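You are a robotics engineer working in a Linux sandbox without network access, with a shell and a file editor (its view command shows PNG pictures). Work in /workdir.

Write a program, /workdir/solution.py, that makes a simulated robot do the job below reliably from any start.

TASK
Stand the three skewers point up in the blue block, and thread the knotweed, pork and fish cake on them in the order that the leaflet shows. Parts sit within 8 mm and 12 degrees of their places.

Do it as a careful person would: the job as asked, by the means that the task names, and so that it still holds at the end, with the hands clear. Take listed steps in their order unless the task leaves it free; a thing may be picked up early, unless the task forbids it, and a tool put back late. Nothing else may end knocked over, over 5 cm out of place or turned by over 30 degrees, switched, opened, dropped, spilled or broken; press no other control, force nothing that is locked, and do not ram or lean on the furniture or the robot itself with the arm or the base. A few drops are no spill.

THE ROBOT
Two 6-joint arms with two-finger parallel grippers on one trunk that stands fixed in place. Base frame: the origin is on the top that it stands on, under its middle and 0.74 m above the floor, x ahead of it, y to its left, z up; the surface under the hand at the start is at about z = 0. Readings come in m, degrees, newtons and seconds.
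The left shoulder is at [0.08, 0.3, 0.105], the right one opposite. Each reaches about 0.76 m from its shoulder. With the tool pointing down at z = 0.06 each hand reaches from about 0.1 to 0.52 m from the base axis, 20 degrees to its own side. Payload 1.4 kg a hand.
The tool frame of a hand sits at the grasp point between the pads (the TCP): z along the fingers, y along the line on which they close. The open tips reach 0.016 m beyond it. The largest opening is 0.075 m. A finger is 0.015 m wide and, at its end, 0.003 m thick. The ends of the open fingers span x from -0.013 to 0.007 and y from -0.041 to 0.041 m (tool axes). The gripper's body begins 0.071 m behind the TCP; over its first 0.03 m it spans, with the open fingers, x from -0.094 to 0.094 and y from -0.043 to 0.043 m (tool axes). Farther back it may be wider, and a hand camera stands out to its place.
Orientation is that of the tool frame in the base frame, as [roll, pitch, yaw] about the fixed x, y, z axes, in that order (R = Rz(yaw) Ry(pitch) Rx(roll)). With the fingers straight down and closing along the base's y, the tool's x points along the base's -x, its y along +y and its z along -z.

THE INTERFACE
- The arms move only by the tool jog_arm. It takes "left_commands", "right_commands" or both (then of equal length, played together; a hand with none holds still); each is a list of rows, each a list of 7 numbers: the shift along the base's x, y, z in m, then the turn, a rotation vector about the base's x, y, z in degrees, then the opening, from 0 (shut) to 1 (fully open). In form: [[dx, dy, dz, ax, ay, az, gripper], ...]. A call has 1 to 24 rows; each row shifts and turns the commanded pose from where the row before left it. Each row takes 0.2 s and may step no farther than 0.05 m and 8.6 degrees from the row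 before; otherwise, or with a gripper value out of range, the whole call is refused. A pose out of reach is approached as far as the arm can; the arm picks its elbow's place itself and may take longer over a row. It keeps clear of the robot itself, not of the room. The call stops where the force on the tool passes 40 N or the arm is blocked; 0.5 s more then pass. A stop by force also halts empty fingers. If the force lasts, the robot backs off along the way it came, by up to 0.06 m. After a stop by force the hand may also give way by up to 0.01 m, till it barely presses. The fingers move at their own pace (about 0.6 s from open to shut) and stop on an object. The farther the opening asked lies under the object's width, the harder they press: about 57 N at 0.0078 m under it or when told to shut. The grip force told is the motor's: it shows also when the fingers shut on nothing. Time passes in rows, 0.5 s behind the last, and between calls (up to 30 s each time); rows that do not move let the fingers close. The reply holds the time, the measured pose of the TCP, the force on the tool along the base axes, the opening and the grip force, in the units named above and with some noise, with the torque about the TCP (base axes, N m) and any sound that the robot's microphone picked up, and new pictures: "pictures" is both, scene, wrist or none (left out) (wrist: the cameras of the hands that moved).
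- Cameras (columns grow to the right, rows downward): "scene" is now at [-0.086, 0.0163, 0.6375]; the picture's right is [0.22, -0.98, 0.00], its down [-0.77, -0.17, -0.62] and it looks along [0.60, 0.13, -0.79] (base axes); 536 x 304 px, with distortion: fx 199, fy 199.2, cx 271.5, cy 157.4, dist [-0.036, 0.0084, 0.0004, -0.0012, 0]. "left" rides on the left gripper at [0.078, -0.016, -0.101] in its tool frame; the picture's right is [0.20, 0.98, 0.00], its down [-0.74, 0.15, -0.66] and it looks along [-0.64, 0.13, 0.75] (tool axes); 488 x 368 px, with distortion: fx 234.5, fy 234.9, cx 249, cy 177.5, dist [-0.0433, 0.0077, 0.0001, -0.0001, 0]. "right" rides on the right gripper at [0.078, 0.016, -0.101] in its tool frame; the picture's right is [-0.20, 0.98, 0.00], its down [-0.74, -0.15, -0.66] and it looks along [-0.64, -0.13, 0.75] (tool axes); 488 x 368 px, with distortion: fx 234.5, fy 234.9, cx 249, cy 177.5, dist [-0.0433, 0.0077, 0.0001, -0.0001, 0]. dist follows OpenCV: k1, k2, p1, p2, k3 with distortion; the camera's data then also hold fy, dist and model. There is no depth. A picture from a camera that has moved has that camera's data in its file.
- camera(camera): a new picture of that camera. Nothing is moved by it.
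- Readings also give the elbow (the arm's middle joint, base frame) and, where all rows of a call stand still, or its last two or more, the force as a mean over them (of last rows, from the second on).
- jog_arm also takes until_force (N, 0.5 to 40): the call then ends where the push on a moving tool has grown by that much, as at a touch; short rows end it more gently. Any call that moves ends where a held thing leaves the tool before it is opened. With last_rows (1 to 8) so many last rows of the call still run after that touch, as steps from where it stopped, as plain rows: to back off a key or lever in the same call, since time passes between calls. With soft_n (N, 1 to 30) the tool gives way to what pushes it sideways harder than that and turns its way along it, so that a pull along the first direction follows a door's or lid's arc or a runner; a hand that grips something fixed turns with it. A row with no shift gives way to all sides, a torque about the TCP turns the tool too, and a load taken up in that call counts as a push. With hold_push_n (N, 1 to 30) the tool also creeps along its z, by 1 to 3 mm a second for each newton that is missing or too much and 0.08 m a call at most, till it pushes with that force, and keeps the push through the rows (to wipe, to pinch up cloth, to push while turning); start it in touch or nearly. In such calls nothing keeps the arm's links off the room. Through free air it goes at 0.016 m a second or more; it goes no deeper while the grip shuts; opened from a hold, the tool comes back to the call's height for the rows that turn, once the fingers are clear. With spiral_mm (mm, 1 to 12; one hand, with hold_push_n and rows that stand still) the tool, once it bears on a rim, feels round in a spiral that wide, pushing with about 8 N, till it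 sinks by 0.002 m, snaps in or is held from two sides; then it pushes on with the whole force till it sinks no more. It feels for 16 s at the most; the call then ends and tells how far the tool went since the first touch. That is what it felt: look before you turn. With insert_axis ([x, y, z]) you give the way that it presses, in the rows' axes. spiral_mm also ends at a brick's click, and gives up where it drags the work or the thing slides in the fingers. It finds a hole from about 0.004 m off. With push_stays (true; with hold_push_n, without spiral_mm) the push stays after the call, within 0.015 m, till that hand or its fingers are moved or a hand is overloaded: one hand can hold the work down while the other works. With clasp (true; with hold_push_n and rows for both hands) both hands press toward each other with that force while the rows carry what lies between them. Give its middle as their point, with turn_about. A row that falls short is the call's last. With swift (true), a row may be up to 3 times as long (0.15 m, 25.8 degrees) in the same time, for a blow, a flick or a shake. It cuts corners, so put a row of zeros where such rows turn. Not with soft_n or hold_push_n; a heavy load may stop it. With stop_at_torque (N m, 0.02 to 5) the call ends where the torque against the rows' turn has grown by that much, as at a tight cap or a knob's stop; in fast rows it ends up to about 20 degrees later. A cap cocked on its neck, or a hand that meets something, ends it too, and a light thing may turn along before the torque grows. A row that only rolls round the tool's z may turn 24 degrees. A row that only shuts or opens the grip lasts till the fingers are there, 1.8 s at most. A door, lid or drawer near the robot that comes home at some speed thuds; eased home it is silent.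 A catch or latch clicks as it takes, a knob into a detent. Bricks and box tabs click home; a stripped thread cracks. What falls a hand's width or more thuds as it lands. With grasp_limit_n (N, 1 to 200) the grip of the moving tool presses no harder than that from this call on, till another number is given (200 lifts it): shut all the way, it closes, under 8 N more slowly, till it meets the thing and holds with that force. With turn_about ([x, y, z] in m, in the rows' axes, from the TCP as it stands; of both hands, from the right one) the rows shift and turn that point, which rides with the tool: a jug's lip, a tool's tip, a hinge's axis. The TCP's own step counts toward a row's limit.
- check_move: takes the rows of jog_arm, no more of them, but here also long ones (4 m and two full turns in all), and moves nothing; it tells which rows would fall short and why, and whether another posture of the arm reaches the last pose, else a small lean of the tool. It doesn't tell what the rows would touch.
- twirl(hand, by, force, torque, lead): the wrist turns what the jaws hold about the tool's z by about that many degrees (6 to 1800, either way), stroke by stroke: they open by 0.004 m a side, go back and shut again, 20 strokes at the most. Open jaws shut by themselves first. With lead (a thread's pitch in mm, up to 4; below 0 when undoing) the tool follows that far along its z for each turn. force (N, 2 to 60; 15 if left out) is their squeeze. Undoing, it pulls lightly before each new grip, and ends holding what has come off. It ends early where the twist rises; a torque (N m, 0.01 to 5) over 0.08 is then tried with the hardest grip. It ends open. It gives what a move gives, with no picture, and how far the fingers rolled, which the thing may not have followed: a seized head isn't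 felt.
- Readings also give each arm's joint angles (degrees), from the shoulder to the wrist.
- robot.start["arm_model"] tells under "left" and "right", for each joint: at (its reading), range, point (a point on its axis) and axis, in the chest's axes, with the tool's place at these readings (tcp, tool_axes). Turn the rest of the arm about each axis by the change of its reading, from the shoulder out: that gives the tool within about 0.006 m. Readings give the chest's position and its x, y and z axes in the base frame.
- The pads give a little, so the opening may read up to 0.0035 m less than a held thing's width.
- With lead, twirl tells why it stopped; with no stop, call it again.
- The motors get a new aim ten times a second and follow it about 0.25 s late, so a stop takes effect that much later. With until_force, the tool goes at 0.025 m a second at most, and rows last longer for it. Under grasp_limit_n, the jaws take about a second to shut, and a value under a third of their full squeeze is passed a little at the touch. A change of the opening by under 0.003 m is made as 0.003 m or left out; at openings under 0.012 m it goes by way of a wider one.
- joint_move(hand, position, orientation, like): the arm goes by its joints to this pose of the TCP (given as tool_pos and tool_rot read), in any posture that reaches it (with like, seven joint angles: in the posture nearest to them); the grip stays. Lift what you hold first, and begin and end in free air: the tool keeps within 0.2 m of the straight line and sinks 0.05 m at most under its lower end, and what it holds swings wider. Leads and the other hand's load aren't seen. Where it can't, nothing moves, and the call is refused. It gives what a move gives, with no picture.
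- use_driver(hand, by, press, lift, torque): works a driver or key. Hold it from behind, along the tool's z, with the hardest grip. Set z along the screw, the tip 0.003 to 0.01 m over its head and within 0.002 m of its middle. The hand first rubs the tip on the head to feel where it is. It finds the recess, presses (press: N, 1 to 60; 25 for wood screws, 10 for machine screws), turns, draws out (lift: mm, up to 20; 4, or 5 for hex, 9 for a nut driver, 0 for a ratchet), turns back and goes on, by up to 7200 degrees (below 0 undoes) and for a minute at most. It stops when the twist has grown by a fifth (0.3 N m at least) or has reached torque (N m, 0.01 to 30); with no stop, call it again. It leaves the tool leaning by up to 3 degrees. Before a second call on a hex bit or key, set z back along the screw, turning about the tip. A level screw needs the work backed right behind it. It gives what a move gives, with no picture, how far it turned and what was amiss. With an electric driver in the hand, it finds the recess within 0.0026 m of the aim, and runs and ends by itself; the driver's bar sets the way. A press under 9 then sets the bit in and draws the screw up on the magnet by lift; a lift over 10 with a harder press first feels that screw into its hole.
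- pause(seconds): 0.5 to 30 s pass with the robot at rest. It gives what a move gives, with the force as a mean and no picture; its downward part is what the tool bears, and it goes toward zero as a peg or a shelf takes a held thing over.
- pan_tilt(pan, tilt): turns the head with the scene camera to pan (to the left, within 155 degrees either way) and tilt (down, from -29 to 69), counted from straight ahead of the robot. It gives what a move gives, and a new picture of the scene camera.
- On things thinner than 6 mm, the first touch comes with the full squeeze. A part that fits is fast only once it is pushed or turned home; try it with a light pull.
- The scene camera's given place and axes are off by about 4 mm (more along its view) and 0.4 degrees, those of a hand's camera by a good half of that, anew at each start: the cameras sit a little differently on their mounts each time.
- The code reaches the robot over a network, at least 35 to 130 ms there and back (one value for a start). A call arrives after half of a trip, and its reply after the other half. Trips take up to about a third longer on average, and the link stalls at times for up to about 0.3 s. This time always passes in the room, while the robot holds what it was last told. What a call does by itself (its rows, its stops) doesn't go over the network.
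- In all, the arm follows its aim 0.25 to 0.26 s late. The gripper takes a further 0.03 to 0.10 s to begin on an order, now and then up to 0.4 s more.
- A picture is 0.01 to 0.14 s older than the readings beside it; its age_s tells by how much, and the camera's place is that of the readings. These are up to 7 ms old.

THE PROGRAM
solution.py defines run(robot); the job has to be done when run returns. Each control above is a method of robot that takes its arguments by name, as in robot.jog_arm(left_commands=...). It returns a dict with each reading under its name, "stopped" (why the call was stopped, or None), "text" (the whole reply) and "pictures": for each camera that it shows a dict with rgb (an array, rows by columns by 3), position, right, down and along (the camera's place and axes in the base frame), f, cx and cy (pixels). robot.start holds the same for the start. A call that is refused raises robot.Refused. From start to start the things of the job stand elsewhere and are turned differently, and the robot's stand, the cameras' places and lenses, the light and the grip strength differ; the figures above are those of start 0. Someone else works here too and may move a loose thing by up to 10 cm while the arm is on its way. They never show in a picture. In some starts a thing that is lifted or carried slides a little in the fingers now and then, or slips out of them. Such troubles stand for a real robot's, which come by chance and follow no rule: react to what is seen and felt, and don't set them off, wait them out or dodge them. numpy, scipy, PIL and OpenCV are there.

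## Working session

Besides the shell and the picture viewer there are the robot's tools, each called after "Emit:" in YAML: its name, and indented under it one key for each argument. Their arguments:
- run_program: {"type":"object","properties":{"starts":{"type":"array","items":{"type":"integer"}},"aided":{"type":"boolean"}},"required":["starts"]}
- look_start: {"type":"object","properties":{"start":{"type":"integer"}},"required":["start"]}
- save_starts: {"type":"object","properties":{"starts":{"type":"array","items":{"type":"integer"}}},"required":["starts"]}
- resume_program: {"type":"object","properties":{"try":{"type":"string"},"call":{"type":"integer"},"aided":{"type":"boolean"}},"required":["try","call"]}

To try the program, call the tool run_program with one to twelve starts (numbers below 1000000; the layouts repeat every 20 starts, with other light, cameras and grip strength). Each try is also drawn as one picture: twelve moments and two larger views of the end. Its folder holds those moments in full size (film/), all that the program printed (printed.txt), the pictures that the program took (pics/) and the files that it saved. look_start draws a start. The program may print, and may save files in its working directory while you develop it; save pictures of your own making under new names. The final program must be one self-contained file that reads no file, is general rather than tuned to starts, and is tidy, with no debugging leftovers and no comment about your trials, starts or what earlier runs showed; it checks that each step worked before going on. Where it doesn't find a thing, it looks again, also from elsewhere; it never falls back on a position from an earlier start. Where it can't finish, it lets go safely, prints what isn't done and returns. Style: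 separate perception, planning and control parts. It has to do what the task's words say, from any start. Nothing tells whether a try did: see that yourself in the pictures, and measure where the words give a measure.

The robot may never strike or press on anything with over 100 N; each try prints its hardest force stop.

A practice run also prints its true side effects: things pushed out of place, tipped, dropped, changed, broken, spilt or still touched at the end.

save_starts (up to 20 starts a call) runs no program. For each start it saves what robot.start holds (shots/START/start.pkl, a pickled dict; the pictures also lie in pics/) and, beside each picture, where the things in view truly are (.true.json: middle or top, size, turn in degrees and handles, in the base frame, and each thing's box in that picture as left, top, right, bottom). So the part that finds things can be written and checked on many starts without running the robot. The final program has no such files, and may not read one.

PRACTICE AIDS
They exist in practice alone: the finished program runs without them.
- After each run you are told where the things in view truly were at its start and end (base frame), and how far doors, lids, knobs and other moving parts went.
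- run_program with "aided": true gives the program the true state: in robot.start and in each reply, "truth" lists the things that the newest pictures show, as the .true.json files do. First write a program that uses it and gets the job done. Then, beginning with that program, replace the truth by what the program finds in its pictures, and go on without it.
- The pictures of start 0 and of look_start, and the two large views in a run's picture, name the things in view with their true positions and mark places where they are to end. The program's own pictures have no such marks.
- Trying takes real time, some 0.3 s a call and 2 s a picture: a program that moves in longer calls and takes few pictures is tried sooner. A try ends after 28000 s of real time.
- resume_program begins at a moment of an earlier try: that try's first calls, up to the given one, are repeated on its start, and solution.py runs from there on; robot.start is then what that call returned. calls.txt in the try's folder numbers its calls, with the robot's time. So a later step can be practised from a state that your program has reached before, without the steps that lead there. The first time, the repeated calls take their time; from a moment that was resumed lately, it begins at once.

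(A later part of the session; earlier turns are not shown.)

```bash
cd /workdir; cat dev/wrap.py
```

```text
"""Development wrapper: logs calls, fits and steps."""
import sys,pickle,time,traceback,os,gzip
sys.path.insert(0,'/workdir/dev')
import sol
from sol import *
np.set_printoptions(precision=1,suppress=True,linewidth=200)
class Rec:
    def __init__(s,robot): s.robot=robot;s.start=robot.start;s.Refused=robot.Refused;s.log=[];s.t=0
    def __getattr__(s,n):
        def f(**a):
            t=time.time();r=getattr(s.robot,n)(**a);s.t+=time.time()-t;s.log.append((n,a,r))
            if r.get('stopped'): note('STOP',r['stopped'])
            for l in r.get('text','').split('\n'):
                if 'out of reach' in l or 'sound' in l or 'heard' in l: note('TEXT',l[:200])
            return r
        return f
F=None;REC=None;JOB=None;FITS=[]
def note(*a):
    print(f'[{len(REC.log)}]',*a,file=F,flush=True)
def mm(T): return np.r_[T[:3,3]*1000]
def hook(cls,name,after=None,before=None):
    old=getattr(cls,name,None)
    if old is None: return
    def f(*a,**k):
        if before: before(*a,**k)
        r=old(*a,**k)
        if after: after(r,*a,**k)
        return r
    setattr(cls,name,f)
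def keep(tag,pics,solid,pose,m):
    FITS.append((len(REC.log),tag,[(p.camera,np.clip(p.rgb,0,255).astype(np.uint8),p.pose,p.focus,p.centre,p.cover.astype(np.float16)) for p in pics],solid,pose,m))
def tl(T): return 'tilt %.0f az %.0f'%(np.degrees(np.arccos(np.clip(-T[2,2],-1,1))),np.degrees(heading(-T[:3,0])))
def held_after(m,w,pics,hand):
    t=w.held(hand);P=w.pose(t);B=inverse(w.carrier('block'))@P;keep('held',pics,t.kind,P,m)
    note('  held',t.kind,'m %.2f'%m,'tool',mm(t.local),'ang %.1f'%np.degrees(np.arctan2(t.local[0,2],-t.local[2,2])),'block',mm(B),'lean',np.degrees(B[:2,2]),'spin %.1f'%np.degrees(wrap(heading(B[:3,0]),np.pi)) if t.kind=='skewer' else '','F',hand.read('wrist_force'),'op',hand.opening,hand.read('grasp_force'))
def standing_after(m,w,pics,sk):
    keep('stand',pics,'skewer',w.pose(sk),m);note('  stand m %.2f'%m,'tip',apply(sk.local,[0,0,.15])*1000)
def rings(w): return ' '.join(f'{t.kind[0]}{"S" if abs(t.local[2,2])>.7 else "L"}{t.local[0,3]*1000:.0f},{t.local[1,3]*1000:.0f}:{t.match*100:.0f}' for t in w.loose(*RING_SIZE))
LAST=[None]
def install():
    hook(World,'note_held',held_after);hook(World,'note_standing',standing_after)
    of=sol.fit
    def fit(*a,**k):
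        LAST[0]=of(*a,**k);return LAST[0]
    sol.fit=fit
    hook(World,'note_threaded',lambda r,w,pics,st,least:(keep('stack',pics,st.wanted[len(st.rings)-bool(r)],*LAST[0]),note('  stack',r,'m %.2f'%LAST[0][1],mm(inverse(w.carrier('block'))@LAST[0][0]))))
    hook(World,'note_lying',lambda r,w,pics,sk:(keep('lying',pics,'skewer',sk.local,LAST[0][1]),note('  lying',r,mm(sk.local),sk.local[:3,2]*100)))
    hook(World,'holder_match',lambda r,w,p:note('  holder m %.2f'%r))
    hook(Job,'scan_trays',lambda r,j:note('  rings',rings(j.world)))
    hook(Job,'find_skewer',before=lambda j:note('FIND SKEWER'))
    hook(Job,'put_back',before=lambda j,h:note('PUT BACK'))
    hook(Job,'holds_next_ring',before=lambda j,h:note('INSPECT'))
    hook(World,'read_card',lambda r,w,p:note('card',r and [''.join(k[0] for k in s) for s in r]))
    hook(Survey,'add',lambda r,s,p,h:r and note('  astray',p.camera,r))
    hook(Job,'approach',before=lambda j,p:note('PICK',p.hand.side,p.thing.kind,mm(j.world.pose(p.thing)),tl(j.world.pose(p.thing)@p.grasp),'rating %.4f'%p.rating,'open',round(p.opening,3),'m %.2f'%p.thing.match))
    hook(Hand,'grip',lambda r,h,k:note('  grasped',h.opening,h.read('grasp_force')))
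    hook(Job,'bring',lambda r,j,h,poses,pts:note('  watcher',mm(j.world.other(h).pose),tl(j.world.other(h).pose),'dist %.0f'%(1000*length(apply(j.world.other(h).pose,j.world.other(h).lens[:3,3])-pts.mean(0))),'worker',tl(poses[0]),'down to %.0f'%(poses[-1][2,3]*1000)))
    hook(World,'note_twist',lambda r,w,p,sk:note('  twist to %.1f'%np.degrees(wrap(heading((inverse(w.carrier('block'))@w.pose(sk))[:3,0]),np.pi))))
    hook(Job,'take_stock',before=lambda j:note('TAKE STOCK'))
    hook(Hand,'feel_for_hole',before=lambda h:note('  SPIRAL'))
    hook(Job,'__init__',lambda r,j,robot:globals().update(JOB=j))
    def pr(*a): note('PRINT',*a);print(f'[{len(REC.log)}]',*a)
    sol.print=pr
def run(robot):
    global F,REC
    F=open('notes.txt','w');REC=Rec(robot);install();t=time.time();c=time.process_time()
    try: sol.run(REC)
    except Exception: traceback.print_exc(file=F);print(traceback.format_exc()[-700:])
    finally:
        print('wall %.0f sim %.0f cpu %.0f calls %d pics %d'%(time.time()-t,REC.t,time.process_time()-c,len(REC.log),sum(len(r.get('pictures',())) for _,_,r in REC.log)))
        pickle.dump((REC.start,REC.log),open('log.pkl','wb'));pickle.dump(FITS,open('fits.pkl','wb'));F.close()
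```

Emit:
run_program:
  starts: [12,14,16,18,9,13,15,19,3,17]
  aided: true

```text
start 12: the program ran to its end; ended at 974 s after 633 calls; force stops 0; side effects: none; picture: runs/017_start12/film.png
truly, at the start (base frame, m): blue skewer block middle [0.271, -0.018, 0.02], turned -54.0 degrees; bamboo skewer middle [0.225, 0.162, 0.081], turned -100.0 degrees; bamboo skewer middle [0.275, 0.153, 0.081], turned -100.0 degrees; bamboo skewer middle [0.324, 0.144, 0.081], turned -100.0 degrees; pork roll middle [0.228, -0.198, 0.012], turned -90.0 degrees; knotweed ring middle [0.228, 0.367, 0.013], turned -90.0 degrees; pork roll middle [0.228, -0.25, 0.012], turned -90.0 degrees; knotweed ring middle [0.228, 0.315, 0.013], turned -90.0 degrees; knotweed ring middle [0.228, 0.263, 0.013], turned -90.0 degrees; fish cake ring middle [0.292, -0.198, 0.012], turned -90.0 degrees; knotweed ring middle [0.292, 0.367, 0.013], turned -90.0 degrees; pork roll middle [0.228, -0.302, 0.012], turned -90.0 degrees; fish cake ring middle [0.292, -0.25, 0.012], turned -90.0 degrees; knotweed ring middle [0.292, 0.315, 0.013], turned -90.0 degrees; fish cake ring middle [0.294, -0.315, 0.012], turned -14.0 degrees; knotweed ring middle [0.292, 0.263, 0.013], turned -90.0 degrees
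truly, at the end (base frame, m): blue skewer block middle [0.213, -0.01, 0.02], turned -55.0 degrees; bamboo skewer middle [0.249, -0.061, 0.084], turned -55.0 degrees; bamboo skewer middle [0.213, -0.011, 0.084], turned 124.0 degrees; pork roll middle [0.176, 0.042, 0.051], turned -51.0 degrees; knotweed ring middle [0.178, 0.042, 0.12], turned 82.0 degrees; pork roll middle [0.176, 0.042, 0.097], turned -4.0 degrees; knotweed ring middle [0.248, -0.061, 0.12], turned 134.0 degrees; fish cake ring middle [0.25, -0.06, 0.051], turned -86.0 degrees; knotweed ring middle [0.249, -0.062, 0.074], turned 147.0 degrees; pork roll middle [0.213, -0.009, 0.121], turned 10.0 degrees; fish cake ring middle [0.213, -0.011, 0.075], turned -11.0 degrees; fish cake ring middle [0.249, -0.058, 0.097], turned 108.0 degrees; knotweed ring tray middle [0.261, 0.315, 0.009], turned -90.0 degrees; pork roll tray middle [0.26, -0.25, 0.009], turned -90.0 degrees; skewer holder middle [0.275, 0.154, 0.013], turned -100.0 degrees; skewer leaflet middle [0.497, 0.005, 0.133], turned -85.0 degrees
[25] Setback: the block or the holder is not where it was.
[583] Done.
wall 1729 sim 1443 cpu 145 calls 583 pics 193

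start 14: the program ran to its end; ended at 920 s after 616 calls; force stops 0; side effects: none; picture: runs/017_start14/film.png
truly, at the start (base frame, m): blue skewer block middle [0.235, 0.076, 0.02], turned 34.0 degrees; bamboo skewer middle [0.214, 0.212, 0.081], turned -86.0 degrees; bamboo skewer middle [0.264, 0.216, 0.081], turned -86.0 degrees; bamboo skewer middle [0.314, 0.22, 0.081], turned -86.0 degrees; pork roll middle [0.228, -0.148, 0.012], turned -90.0 degrees; pork roll middle [0.228, -0.2, 0.012], turned -90.0 degrees; knotweed ring middle [0.228, 0.365, 0.013], turned -90.0 degrees; knotweed ring middle [0.228, 0.313, 0.013], turned -90.0 degrees; fish cake ring middle [0.292, -0.148, 0.012], turned -90.0 degrees; knotweed ring middle [0.292, 0.417, 0.013], turned -90.0 degrees; pork roll middle [0.228, -0.252, 0.012], turned -90.0 degrees; fish cake ring middle [0.292, -0.2, 0.012], turned -90.0 degrees; knotweed ring middle [0.296, 0.378, 0.01], turned 115.0 degrees; fish cake ring middle [0.292, -0.252, 0.012], turned -90.0 degrees; knotweed ring middle [0.28, 0.311, 0.01], turned 127.0 degrees; skewer holder middle [0.266, 0.216, 0.013], turned -86.0 degrees
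truly, at the end (base frame, m): blue skewer block middle [0.235, 0.076, 0.02], turned 34.0 degrees; bamboo skewer middle [0.184, 0.042, 0.084], turned -149.0 degrees; bamboo skewer middle [0.236, 0.074, 0.084], turned -146.0 degrees; bamboo skewer middle [0.288, 0.108, 0.084], turned -148.0 degrees; pork roll middle [0.289, 0.109, 0.051], turned -60.0 degrees; knotweed ring middle [0.286, 0.109, 0.074], turned 150.0 degrees; pork roll middle [0.286, 0.108, 0.097], turned -25.0 degrees; knotweed ring middle [0.183, 0.041, 0.074], turned -153.0 degrees; knotweed ring middle [0.235, 0.075, 0.052], turned -98.0 degrees; fish cake ring middle [0.182, 0.042, 0.051], turned 12.0 degrees; knotweed ring middle [0.236, 0.072, 0.098], turned 113.0 degrees; pork roll middle [0.237, 0.072, 0.121], turned -3.0 degrees; fish cake ring middle [0.237, 0.072, 0.075], turned -66.0 degrees; knotweed ring middle [0.286, 0.107, 0.12], turned 81.0 degrees; fish cake ring middle [0.183, 0.042, 0.097], turned 7.0 degrees; knotweed ring middle [0.182, 0.042, 0.12], turned 61.0 degrees
[566] Done.
wall 1693 sim 1418 cpu 139 calls 566 pics 188

start 16: the program ran to its end; ended at 967 s after 632 calls; force stops 0; side effects: none; picture: runs/017_start16/film.png
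truly, at the start (base frame, m): blue skewer block middle [0.279, 0.053, 0.02], turned 66.0 degrees; bamboo skewer middle [0.282, 0.201, 0.081], turned -88.0 degrees; bamboo skewer middle [0.332, 0.203, 0.081], turned -88.0 degrees; bamboo skewer middle [0.382, 0.205, 0.081], turned -88.0 degrees; pork roll middle [0.278, -0.148, 0.012], turned -90.0 degrees; pork roll middle [0.278, -0.2, 0.012], turned -90.0 degrees; knotweed ring middle [0.301, 0.364, 0.01], turned -7.0 degrees; knotweed ring middle [0.278, 0.313, 0.013], turned -90.0 degrees; fish cake ring middle [0.342, -0.148, 0.012], turned -90.0 degrees; knotweed ring middle [0.342, 0.417, 0.013], turned -90.0 degrees; pork roll middle [0.278, -0.252, 0.012], turned -90.0 degrees; fish cake ring middle [0.342, -0.2, 0.012], turned -90.0 degrees; knotweed ring middle [0.342, 0.365, 0.013], turned -90.0 degrees; fish cake ring middle [0.342, -0.252, 0.012], turned -90.0 degrees; knotweed ring middle [0.342, 0.313, 0.013], turned -90.0 degrees; skewer holder middle [0.334, 0.203, 0.013], turned -88.0 degrees
truly, at the end (base frame, m): blue skewer block middle [0.279, 0.053, 0.02], turned 66.0 degrees; bamboo skewer middle [0.254, -0.004, 0.084], turned -114.0 degrees; bamboo skewer middle [0.279, 0.053, 0.084], turned -113.0 degrees; bamboo skewer middle [0.305, 0.109, 0.084], turned -113.0 degrees; pork roll middle [0.303, 0.109, 0.051], turned -34.0 degrees; pork roll middle [0.305, 0.109, 0.097], turned -11.0 degrees; knotweed ring middle [0.305, 0.108, 0.12], turned 84.0 degrees; fish cake ring middle [0.277, 0.053, 0.075], turned -110.0 degrees; knotweed ring middle [0.253, -0.002, 0.12], turned 155.0 degrees; pork roll middle [0.278, 0.054, 0.121], turned -20.0 degrees; fish cake ring middle [0.252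, -0.003, 0.097], turned -14.0 degrees; knotweed ring middle [0.279, 0.053, 0.098], turned -166.0 degrees; fish cake ring middle [0.251, -0.003, 0.051], turned -24.0 degrees; knotweed ring tray middle [0.311, 0.365, 0.009], turned -90.0 degrees; pork roll tray middle [0.31, -0.2, 0.009], turned -90.0 degrees; skewer holder middle [0.332, 0.203, 0.013], turned -88.0 degrees
[582] Done.
wall 1744 sim 1455 cpu 145 calls 582 pics 184

start 18: the program ran to its end; ended at 871 s after 565 calls; force stops 0; side effects: none; picture: runs/017_start18/film.png
truly, at the start (base frame, m): blue skewer block middle [0.263, -0.005, 0.02], turned -71.0 degrees; bamboo skewer middle [0.26, 0.146, 0.081], turned -83.0 degrees; bamboo skewer middle [0.31, 0.152, 0.081], turned -83.0 degrees; bamboo skewer middle [0.359, 0.157, 0.081], turned -83.0 degrees; pork roll middle [0.278, -0.198, 0.012], turned -90.0 degrees; knotweed ring middle [0.278, 0.367, 0.013], turned -90.0 degrees; pork roll middle [0.278, -0.25, 0.012], turned -90.0 degrees; knotweed ring middle [0.275, 0.3, 0.01], turned 75.0 degrees; knotweed ring middle [0.278, 0.263, 0.013], turned -90.0 degrees; fish cake ring middle [0.342, -0.198, 0.012], turned -90.0 degrees; knotweed ring middle [0.342, 0.367, 0.013], turned -90.0 degrees; pork roll middle [0.278, -0.302, 0.012], turned -90.0 degrees; fish cake ring middle [0.353, -0.251, 0.012], turned -157.0 degrees; knotweed ring middle [0.342, 0.315, 0.013], turned -90.0 degrees; fish cake ring middle [0.342, -0.302, 0.012], turned -90.0 degrees; knotweed ring middle [0.342, 0.263, 0.013], turned -90.0 degrees
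truly, at the end (base frame, m): blue skewer block middle [0.263, -0.005, 0.02], turned -71.0 degrees; bamboo skewer middle [0.28, -0.064, 0.084], turned -71.0 degrees; bamboo skewer middle [0.263, -0.005, 0.084], turned -70.0 degrees; pork roll middle [0.242, 0.055, 0.051], turned -51.0 degrees; pork roll middle [0.243, 0.054, 0.097], turned -78.0 degrees; knotweed ring middle [0.278, -0.064, 0.12], turned 36.0 degrees; fish cake ring middle [0.28, -0.062, 0.051], turned -54.0 degrees; knotweed ring middle [0.242, 0.053, 0.12], turned 157.0 degrees; pork roll middle [0.261, -0.004, 0.121], turned 18.0 degrees; fish cake ring middle [0.262, -0.005, 0.075], turned -68.0 degrees; fish cake ring middle [0.278, -0.063, 0.097], turned -47.0 degrees; knotweed ring tray middle [0.31, 0.315, 0.009], turned -90.0 degrees; pork roll tray middle [0.31, -0.25, 0.009], turned -90.0 degrees; skewer holder middle [0.311, 0.153, 0.013], turned -83.0 degrees
[515] Done.
wall 1579 sim 1380 cpu 128 calls 515 pics 167

start 9: the program ran to its end; ended at 1142 s after 683 calls; force stops 0; side effects: ks pork2 broken; picture: runs/017_start9/film.png
truly, at the start (base frame, m): blue skewer block middle [0.207, -0.006, 0.02], turned -137.0 degrees; bamboo skewer middle [0.199, 0.135, 0.081], turned -86.0 degrees; bamboo skewer middle [0.249, 0.139, 0.081], turned -86.0 degrees; bamboo skewer middle [0.299, 0.143, 0.081], turned -86.0 degrees; pork roll middle [0.228, -0.198, 0.012], turned -90.0 degrees; knotweed ring middle [0.228, 0.367, 0.013], turned -90.0 degrees; pork roll middle [0.228, -0.25, 0.012], turned -90.0 degrees; knotweed ring middle [0.228, 0.315, 0.013], turned -90.0 degrees; knotweed ring middle [0.228, 0.263, 0.013], turned -90.0 degrees; fish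 cake ring middle [0.292, -0.198, 0.012], turned -90.0 degrees; knotweed ring middle [0.292, 0.367, 0.013], turned -90.0 degrees; pork roll middle [0.23, -0.312, 0.012], turned -102.0 degrees; fish cake ring middle [0.276, -0.257, 0.012], turned 17.0 degrees; knotweed ring middle [0.292, 0.315, 0.013], turned -90.0 degrees; fish cake ring middle [0.292, -0.302, 0.012], turned -90.0 degrees; knotweed ring middle [0.27, 0.282, 0.01], turned 144.0 degrees
truly, at the end (base frame, m): blue skewer block middle [0.287, -0.024, 0.02], turned -115.0 degrees; bamboo skewer middle [0.259, -0.08, 0.084], turned -115.0 degrees; bamboo skewer middle [0.287, -0.024, 0.084], turned -114.0 degrees; bamboo skewer middle [0.313, 0.032, 0.084], turned -112.0 degrees; pork roll middle [0.313, 0.034, 0.097], turned -108.0 degrees; knotweed ring middle [0.257, -0.08, 0.12], turned 105.0 degrees; pork roll middle [0.312, 0.033, 0.051], turned -12.0 degrees; knotweed ring middle [0.285, -0.025, 0.098], turned 138.0 degrees; knotweed ring middle [0.314, 0.031, 0.074], turned -180.0 degrees; fish cake ring middle [0.257, -0.081, 0.097], turned -25.0 degrees; knotweed ring middle [0.26, -0.081, 0.074], turned 144.0 degrees; pork roll middle [0.286, -0.022, 0.121], turned 1.0 degrees; fish cake ring middle [0.262, -0.081, 0.051], turned 39.0 degrees; knotweed ring middle [0.286, -0.026, 0.052], turned -173.0 degrees; fish cake ring middle [0.286, -0.024, 0.075], turned -4.0 degrees; knotweed ring middle [0.311, 0.032, 0.12], turned 97.0 degrees
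[29] Setback: the block or the holder is not where it was.
[498] Setback: the fingers have lost their load.
[531] Setback: the fingers have missed the pork.
[564] Setback: the fingers have missed the pork.
[633] Done.
wall 1908 sim 1615 cpu 154 calls 633 pics 195

start 13: the program ran to its end; ended at 1051 s after 675 calls; force stops 0; side effects: ks pork2 broken; picture: runs/017_start13/film.png
truly, at the start (base frame, m): blue skewer block middle [0.322, -0.018, 0.02], turned 90.0 degrees; bamboo skewer middle [0.267, 0.151, 0.081], turned -91.0 degrees; bamboo skewer middle [0.317, 0.151, 0.081], turned -91.0 degrees; bamboo skewer middle [0.367, 0.151, 0.081], turned -91.0 degrees; pork roll middle [0.262, -0.208, 0.012], turned -89.0 degrees; knotweed ring middle [0.278, 0.367, 0.013], turned -90.0 degrees; pork roll middle [0.3, -0.253, 0.012], turned -104.0 degrees; knotweed ring middle [0.267, 0.284, 0.01], turned -52.0 degrees; knotweed ring middle [0.307, 0.266, 0.01], turned -128.0 degrees; fish cake ring middle [0.326, -0.206, 0.012], turned -89.0 degrees; knotweed ring middle [0.342, 0.367, 0.013], turned -90.0 degrees; pork roll middle [0.295, -0.319, 0.012], turned -108.0 degrees; fish cake ring middle [0.352, -0.245, 0.012], turned -34.0 degrees; knotweed ring middle [0.342, 0.315, 0.013], turned -90.0 degrees; fish cake ring middle [0.346, -0.315, 0.012], turned -118.0 degrees; knotweed ring middle [0.351, 0.264, 0.01], turned 91.0 degrees
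truly, at the end (base frame, m): blue skewer block middle [0.322, -0.018, 0.02], turned 90.0 degrees; bamboo skewer middle [0.321, -0.018, 0.084], turned -90.0 degrees; bamboo skewer middle [0.321, 0.044, 0.084], turned -88.0 degrees; pork roll middle [0.32, -0.019, 0.121], turned -102.0 degrees; pork roll middle [0.319, 0.044, 0.051], turned -105.0 degrees; knotweed ring middle [0.321, -0.017, 0.098], turned 139.0 degrees; knotweed ring middle [0.321, 0.045, 0.12], turned 113.0 degrees; fish cake ring middle [0.325, -0.08, 0.051], turned -97.0 degrees; pork roll middle [0.32, 0.045, 0.097], turned 9.0 degrees; fish cake ring middle [0.319, -0.017, 0.075], turned -9.0 degrees; fish cake ring middle [0.325, -0.081, 0.097], turned -41.0 degrees; knotweed ring middle [0.325, -0.082, 0.12], turned 148.0 degrees; knotweed ring tray middle [0.31, 0.315, 0.009], turned -90.0 degrees; pork roll tray middle [0.295, -0.259, 0.009], turned -89.0 degrees; skewer holder middle [0.317, 0.15, 0.013], turned -91.0 degrees
[625] Done.
wall 1902 sim 1595 cpu 148 calls 625 pics 194

start 15: the program ran to its end; ended at 983 s after 618 calls; force stops 0; side effects: none; picture: runs/017_start15/film.png
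truly, at the start (base frame, m): blue skewer block middle [0.211, 0.13, 0.02], turned 171.0 degrees; bamboo skewer middle [0.202, 0.273, 0.081], turned -92.0 degrees; bamboo skewer middle [0.252, 0.272, 0.081], turned -92.0 degrees; bamboo skewer middle [0.302, 0.27, 0.081], turned -92.0 degrees; pork roll middle [0.228, -0.098, 0.012], turned -90.0 degrees; pork roll middle [0.228, -0.15, 0.012], turned -90.0 degrees; knotweed ring middle [0.228, 0.363, 0.013], turned -90.0 degrees; fish cake ring middle [0.292, -0.098, 0.012], turned -90.0 degrees; knotweed ring middle [0.292, 0.467, 0.013], turned -90.0 degrees; pork roll middle [0.228, -0.202, 0.012], turned -90.0 degrees; fish cake ring middle [0.292, -0.15, 0.012], turned -90.0 degrees; fish cake ring middle [0.292, -0.202, 0.012], turned -90.0 degrees; knotweed ring middle [0.265, 0.359, 0.01], turned -168.0 degrees; skewer holder middle [0.254, 0.272, 0.013], turned -92.0 degrees; knotweed ring tray middle [0.26, 0.415, 0.009], turned -90.0 degrees; skewer leaflet middle [0.5, 0.091, 0.133], turned -90.0 degrees
truly, at the end (base frame, m): blue skewer block middle [0.211, 0.13, 0.02], turned 171.0 degrees; bamboo skewer middle [0.211, 0.13, 0.084], turned 167.0 degrees; bamboo skewer middle [0.271, 0.12, 0.084], turned 171.0 degrees; pork roll middle [0.15, 0.141, 0.051], turned -112.0 degrees; pork roll middle [0.15, 0.141, 0.097], turned -22.0 degrees; knotweed ring middle [0.27, 0.119, 0.12], turned 133.0 degrees; fish cake ring middle [0.212, 0.132, 0.075], turned -54.0 degrees; knotweed ring middle [0.209, 0.131, 0.052], turned 81.0 degrees; pork roll middle [0.212, 0.13, 0.121], turned 33.0 degrees; fish cake ring middle [0.27, 0.118, 0.051], turned -53.0 degrees; knotweed ring middle [0.15, 0.138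, 0.12], turned 163.0 degrees; fish cake ring middle [0.269, 0.119, 0.097], turned 32.0 degrees; knotweed ring middle [0.209, 0.13, 0.098], turned 123.0 degrees; knotweed ring tray middle [0.26, 0.415, 0.009], turned -90.0 degrees; skewer holder middle [0.255, 0.27, 0.013], turned -91.0 degrees; pork roll tray middle [0.26, -0.15, 0.009], turned -90.0 degrees
[568] Done.
wall 1770 sim 1491 cpu 140 calls 568 pics 184

start 19: the program did not end by itself; ended at 720 s after 526 calls; force stops 0; side effects: ks fish1 is still touched; picture: runs/017_start19/film.png
truly, at the start (base frame, m): blue skewer block middle [0.269, 0.021, 0.02], turned -163.0 degrees; bamboo skewer middle [0.253, 0.22, 0.081], turned -90.0 degrees; bamboo skewer middle [0.303, 0.22, 0.081], turned -90.0 degrees; bamboo skewer middle [0.353, 0.22, 0.081], turned -90.0 degrees; pork roll middle [0.278, -0.148, 0.012], turned -90.0 degrees; knotweed ring middle [0.278, 0.417, 0.013], turned -90.0 degrees; pork roll middle [0.294, -0.194, 0.012], turned -161.0 degrees; knotweed ring middle [0.311, 0.356, 0.01], turned -65.0 degrees; knotweed ring middle [0.272, 0.324, 0.01], turned -4.0 degrees; fish cake ring middle [0.342, -0.148, 0.012], turned -90.0 degrees; knotweed ring middle [0.342, 0.417, 0.013], turned -90.0 degrees; pork roll middle [0.278, -0.252, 0.012], turned -90.0 degrees; fish cake ring middle [0.342, -0.2, 0.012], turned -90.0 degrees; knotweed ring middle [0.36, 0.348, 0.01], turned -74.0 degrees; fish cake ring middle [0.342, -0.252, 0.012], turned -90.0 degrees; knotweed ring middle [0.342, 0.313, 0.013], turned -90.0 degrees
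truly, at the end (base frame, m): blue skewer block middle [0.269, 0.021, 0.02], turned -163.0 degrees; bamboo skewer middle [0.21, 0.003, 0.084], turned -161.0 degrees; bamboo skewer middle [0.269, 0.023, 0.084], turned -164.0 degrees; bamboo skewer middle [0.329, 0.04, 0.084], turned -167.0 degrees; pork roll middle [0.327, 0.041, 0.051], turned -110.0 degrees; knotweed ring middle [0.327, 0.039, 0.074], turned 156.0 degrees; pork roll middle [0.294, -0.194, 0.012], turned -161.0 degrees; fish cake ring middle [0.209, 0.004, 0.051], turned -106.0 degrees; knotweed ring middle [0.209, 0.002, 0.074], turned 125.0 degrees; pork roll middle [0.278, -0.252, 0.012], turned -90.0 degrees; fish cake ring middle [0.209, 0.005, 0.178], turned -58.0 degrees; knotweed ring middle [0.357, 0.347, 0.01], turned -164.0 degrees; fish cake ring middle [0.269, 0.023, 0.075], turned -26.0 degrees; knotweed ring middle [0.268, 0.022, 0.052], turned -180.0 degrees; skewer holder middle [0.304, 0.219, 0.013], turned -90.0 degrees; pork roll tray middle [0.31, -0.2, 0.009], turned -90.0 degrees

start 3: the program ran to its end; ended at 854 s after 578 calls; force stops 0; side effects: none; picture: runs/017_start3/film.png
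truly, at the start (base frame, m): blue skewer block middle [0.261, 0.009, 0.02], turned -14.0 degrees; bamboo skewer middle [0.236, 0.212, 0.081], turned -93.0 degrees; bamboo skewer middle [0.286, 0.209, 0.081], turned -93.0 degrees; bamboo skewer middle [0.336, 0.207, 0.081], turned -93.0 degrees; pork roll middle [0.228, -0.148, 0.012], turned -90.0 degrees; pork roll middle [0.228, -0.2, 0.012], turned -90.0 degrees; knotweed ring middle [0.228, 0.365, 0.013], turned -90.0 degrees; knotweed ring middle [0.228, 0.313, 0.013], turned -90.0 degrees; fish cake ring middle [0.292, -0.148, 0.012], turned -90.0 degrees; knotweed ring middle [0.292, 0.417, 0.013], turned -90.0 degrees; pork roll middle [0.228, -0.252, 0.012], turned -90.0 degrees; fish cake ring middle [0.292, -0.2, 0.012], turned -90.0 degrees; knotweed ring middle [0.292, 0.365, 0.013], turned -90.0 degrees; fish cake ring middle [0.267, -0.251, 0.012], turned 89.0 degrees; knotweed ring middle [0.314, 0.313, 0.01], turned 83.0 degrees; skewer holder middle [0.289, 0.209, 0.013], turned -93.0 degrees
truly, at the end (base frame, m): blue skewer block middle [0.261, 0.009, 0.02], turned -14.0 degrees; bamboo skewer middle [0.321, -0.006, 0.084], turned 168.0 degrees; bamboo skewer middle [0.26, 0.007, 0.084], turned 166.0 degrees; pork roll middle [0.2, 0.025, 0.097], turned -47.0 degrees; knotweed ring middle [0.2, 0.023, 0.12], turned 99.0 degrees; pork roll middle [0.199, 0.025, 0.051], turned -13.0 degrees; knotweed ring middle [0.259, 0.007, 0.052], turned 164.0 degrees; fish cake ring middle [0.319, -0.006, 0.097], turned -92.0 degrees; pork roll middle [0.258, 0.006, 0.121], turned -12.0 degrees; fish cake ring middle [0.259, 0.008, 0.075], turned -46.0 degrees; knotweed ring middle [0.321, -0.008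, 0.12], turned 117.0 degrees; knotweed ring tray middle [0.26, 0.365, 0.009], turned -90.0 degrees; pork roll tray middle [0.26, -0.2, 0.009], turned -90.0 degrees; skewer holder middle [0.289, 0.21, 0.013], turned -93.0 degrees; skewer leaflet middle [0.532, 0.005, 0.133], turned -79.0 degrees
[528] Done.
wall 1580 sim 1371 cpu 129 calls 528 pics 174

start 17: the program ran to its end; ended at 932 s after 617 calls; force stops 0; side effects: ks pork1 broken; picture: runs/017_start17/film.png
truly, at the start (base frame, m): blue skewer block middle [0.194, 0.002, 0.02], turned 125.0 degrees; bamboo skewer middle [0.184, 0.147, 0.081], turned -91.0 degrees; bamboo skewer middle [0.234, 0.147, 0.081], turned -91.0 degrees; bamboo skewer middle [0.284, 0.146, 0.081], turned -91.0 degrees; pork roll middle [0.194, -0.187, 0.012], turned -88.0 degrees; pork roll middle [0.196, -0.239, 0.012], turned -88.0 degrees; knotweed ring middle [0.174, 0.329, 0.013], turned -91.0 degrees; knotweed ring middle [0.199, 0.286, 0.01], turned 126.0 degrees; fish cake ring middle [0.258, -0.185, 0.012], turned -88.0 degrees; knotweed ring middle [0.239, 0.38, 0.013], turned -91.0 degrees; pork roll middle [0.2, -0.308, 0.012], turned 73.0 degrees; fish cake ring middle [0.26, -0.237, 0.012], turned -88.0 degrees; knotweed ring middle [0.22, 0.32, 0.01], turned 21.0 degrees; fish cake ring middle [0.261, -0.289, 0.012], turned -88.0 degrees; knotweed ring middle [0.255, 0.305, 0.01], turned -116.0 degrees; pork roll tray middle [0.228, -0.238, 0.009], turned -88.0 degrees
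truly, at the end (base frame, m): blue skewer block middle [0.194, 0.002, 0.02], turned 125.0 degrees; bamboo skewer middle [0.229, -0.049, 0.084], turned -54.0 degrees; bamboo skewer middle [0.193, 0.002, 0.084], turned 120.0 degrees; pork roll middle [0.16, 0.052, 0.051], turned -64.0 degrees; knotweed ring middle [0.159, 0.052, 0.074], turned 67.0 degrees; pork roll middle [0.162, 0.052, 0.097], turned 71.0 degrees; knotweed ring middle [0.159, 0.052, 0.12], turned 155.0 degrees; knotweed ring middle [0.228, -0.052, 0.12], turned 54.0 degrees; fish cake ring middle [0.192, 0.004, 0.075], turned -46.0 degrees; pork roll middle [0.192, 0.001, 0.121], turned -138.0 degrees; fish cake ring middle [0.227, -0.049, 0.051], turned -19.0 degrees; fish cake ring middle [0.229, -0.047, 0.097], turned 15.0 degrees; knotweed ring tray middle [0.205, 0.328, 0.009], turned -91.0 degrees; pork roll tray middle [0.228, -0.238, 0.009], turned -88.0 degrees; skewer holder middle [0.238, 0.147, 0.013], turned -91.0 degrees; skewer leaflet middle [0.469, 0.005, 0.133], turned -97.0 degrees
[567] Done.
wall 1721 sim 1446 cpu 137 calls 567 pics 185
```

```bash
cd /workdir; ls runs/017_start19 runs/017_start9; tail -20 runs/017_start19/notes.txt; tail -5 runs/017_start19/calls.txt | cut -c1-300; cat runs/017_start19/printed.txt | tail; cat dev/grips.py
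```

```text
runs/017_start19:
calls.txt
film
film.png
notes.txt
pics
post.pkl
printed.txt
solution.py

runs/017_start9:
calls.txt
film
film.png
fits.pkl
log.pkl
notes.txt
pics
post.pkl
printed.txt
solution.py
[402]   stack True m 0.73 [-63.2   0.1  73.5]
[402] PICK right fish cake [ 344.6 -253.7   12. ] tilt 30 az 12 rating 0.0190 open 0.035 m 0.67
[409]   grasped 0.0217 6.7
[414]   watcher [227.1 150.9 112.2] tilt 50 az 16 dist 218 worker tilt 30 az 77 down to 91
[417]   held fish cake m 0.65 tool [-1.9 -0.5 11.3] ang -30.5 block [  2.6   0.9 177.8] lean [0.3 0.6]  F [1.8, 1.9, 0.5] op 0.0217 6.4
[417]   stand m 0.76 tip [  0.2  -0.6 158.4]
[422]   held fish cake m 0.64 tool [-1.  -0.5 10.8] ang -31.5 block [ -0.9  -1.2 179.3] lean [0.1 1.3]  F [-0.4, 0.5, -0.9] op 0.0217 7.1
[422]   stand m 0.76 tip [  0.2  -0.8 158.4]
[426]   held fish cake m 0.72 tool [-1.4  0.5 11.3] ang -32.8 block [ 0.5  1.4 87.1] lean [0.  2.2]  F [0.3, -0.2, 0.0] op 0.0217 6.9
[430]   stack True m 0.78 [ 0.3  1.8 75.2]
[430] PICK left knotweed [278.2 417.8  13. ] tilt 30 az 60 rating 0.0201 open 0.03 m 0.88
[441]   grasped 0.0165 9.9
[446]   watcher [245.6 -51.4 145.5] tilt 31 az 143 dist 205 worker tilt 30 az -53 down to 90
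[449]   held knotweed m 0.83 tool [-2.   0.1  9.2] ang -32.4 block [ 62.3  -0.7 180.5] lean [ 0.8 -2.8]  F [0.8, -0.6, 0.1] op 0.0165 9.8
[449]   stand m 0.81 tip [ 62.2   0.1 158.1]
[453]   held knotweed m 0.72 tool [-2.3 -0.6  9.8] ang -31.9 block [61.7 -0.9 83.4] lean [ 1.5 -1.7]  F [-0.9, 0.1, 0.4] op 0.0165 10.4
[457]   stack True m 0.90 [60.4 -0.2 74.2]
[457] PICK right fish cake [ 344.2 -202.8   12. ] tilt 30 az 54 rating 0.0219 open 0.035 m 0.79
[469]   grasped 0.0223 3.5
[473]   watcher [166.5 121.1 166.9] tilt 64 az 25 dist 230 worker tilt 30 az 87 down to 106
522 714.5 s jog_arm
523 718.8 s jog_arm
524 720.0 s jog_arm
525 720.1 s camera
526 720.4 s camera
import sys,pickle,glob,numpy as np
def calls(run):
    d=glob.glob(f'/workdir/runs/{run}*')[0];return pickle.load(open(d+'/log.pkl','rb'))
if __name__=='__main__':
  for run in sys.argv[1:]:
    st,log=calls(run);print('==',run)
    for i,(n,a,r) in enumerate(log):
        if a.get('grasp_limit_n',200)<200:
            s='left' if 'left_commands' in a else 'right';g=a[s+'_commands'][0][6]
            prev=next(r2 for n2,a2,r2 in log[i-1::-1] if s+'_opening' in r2)
            seq=[]
            for n2,a2,r2 in log[i:]:
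                if s+'_commands' in a2 and abs(a2[s+'_commands'][0][6]-g)>1e-6: break
                if s+'_opening' in r2: seq.append('%.1f/%.1f'%(r2[s+'_opening']*1000,r2[s+'_grasp_force']))
            print(i+1,s[0],'ask %.1f'%(g*75),'from %.1f'%(prev[s+'_opening']*1000),'dt %.1f'%(r['time_s']-prev['time_s']),' '.join(seq[:5]),'..',seq[-1])
```

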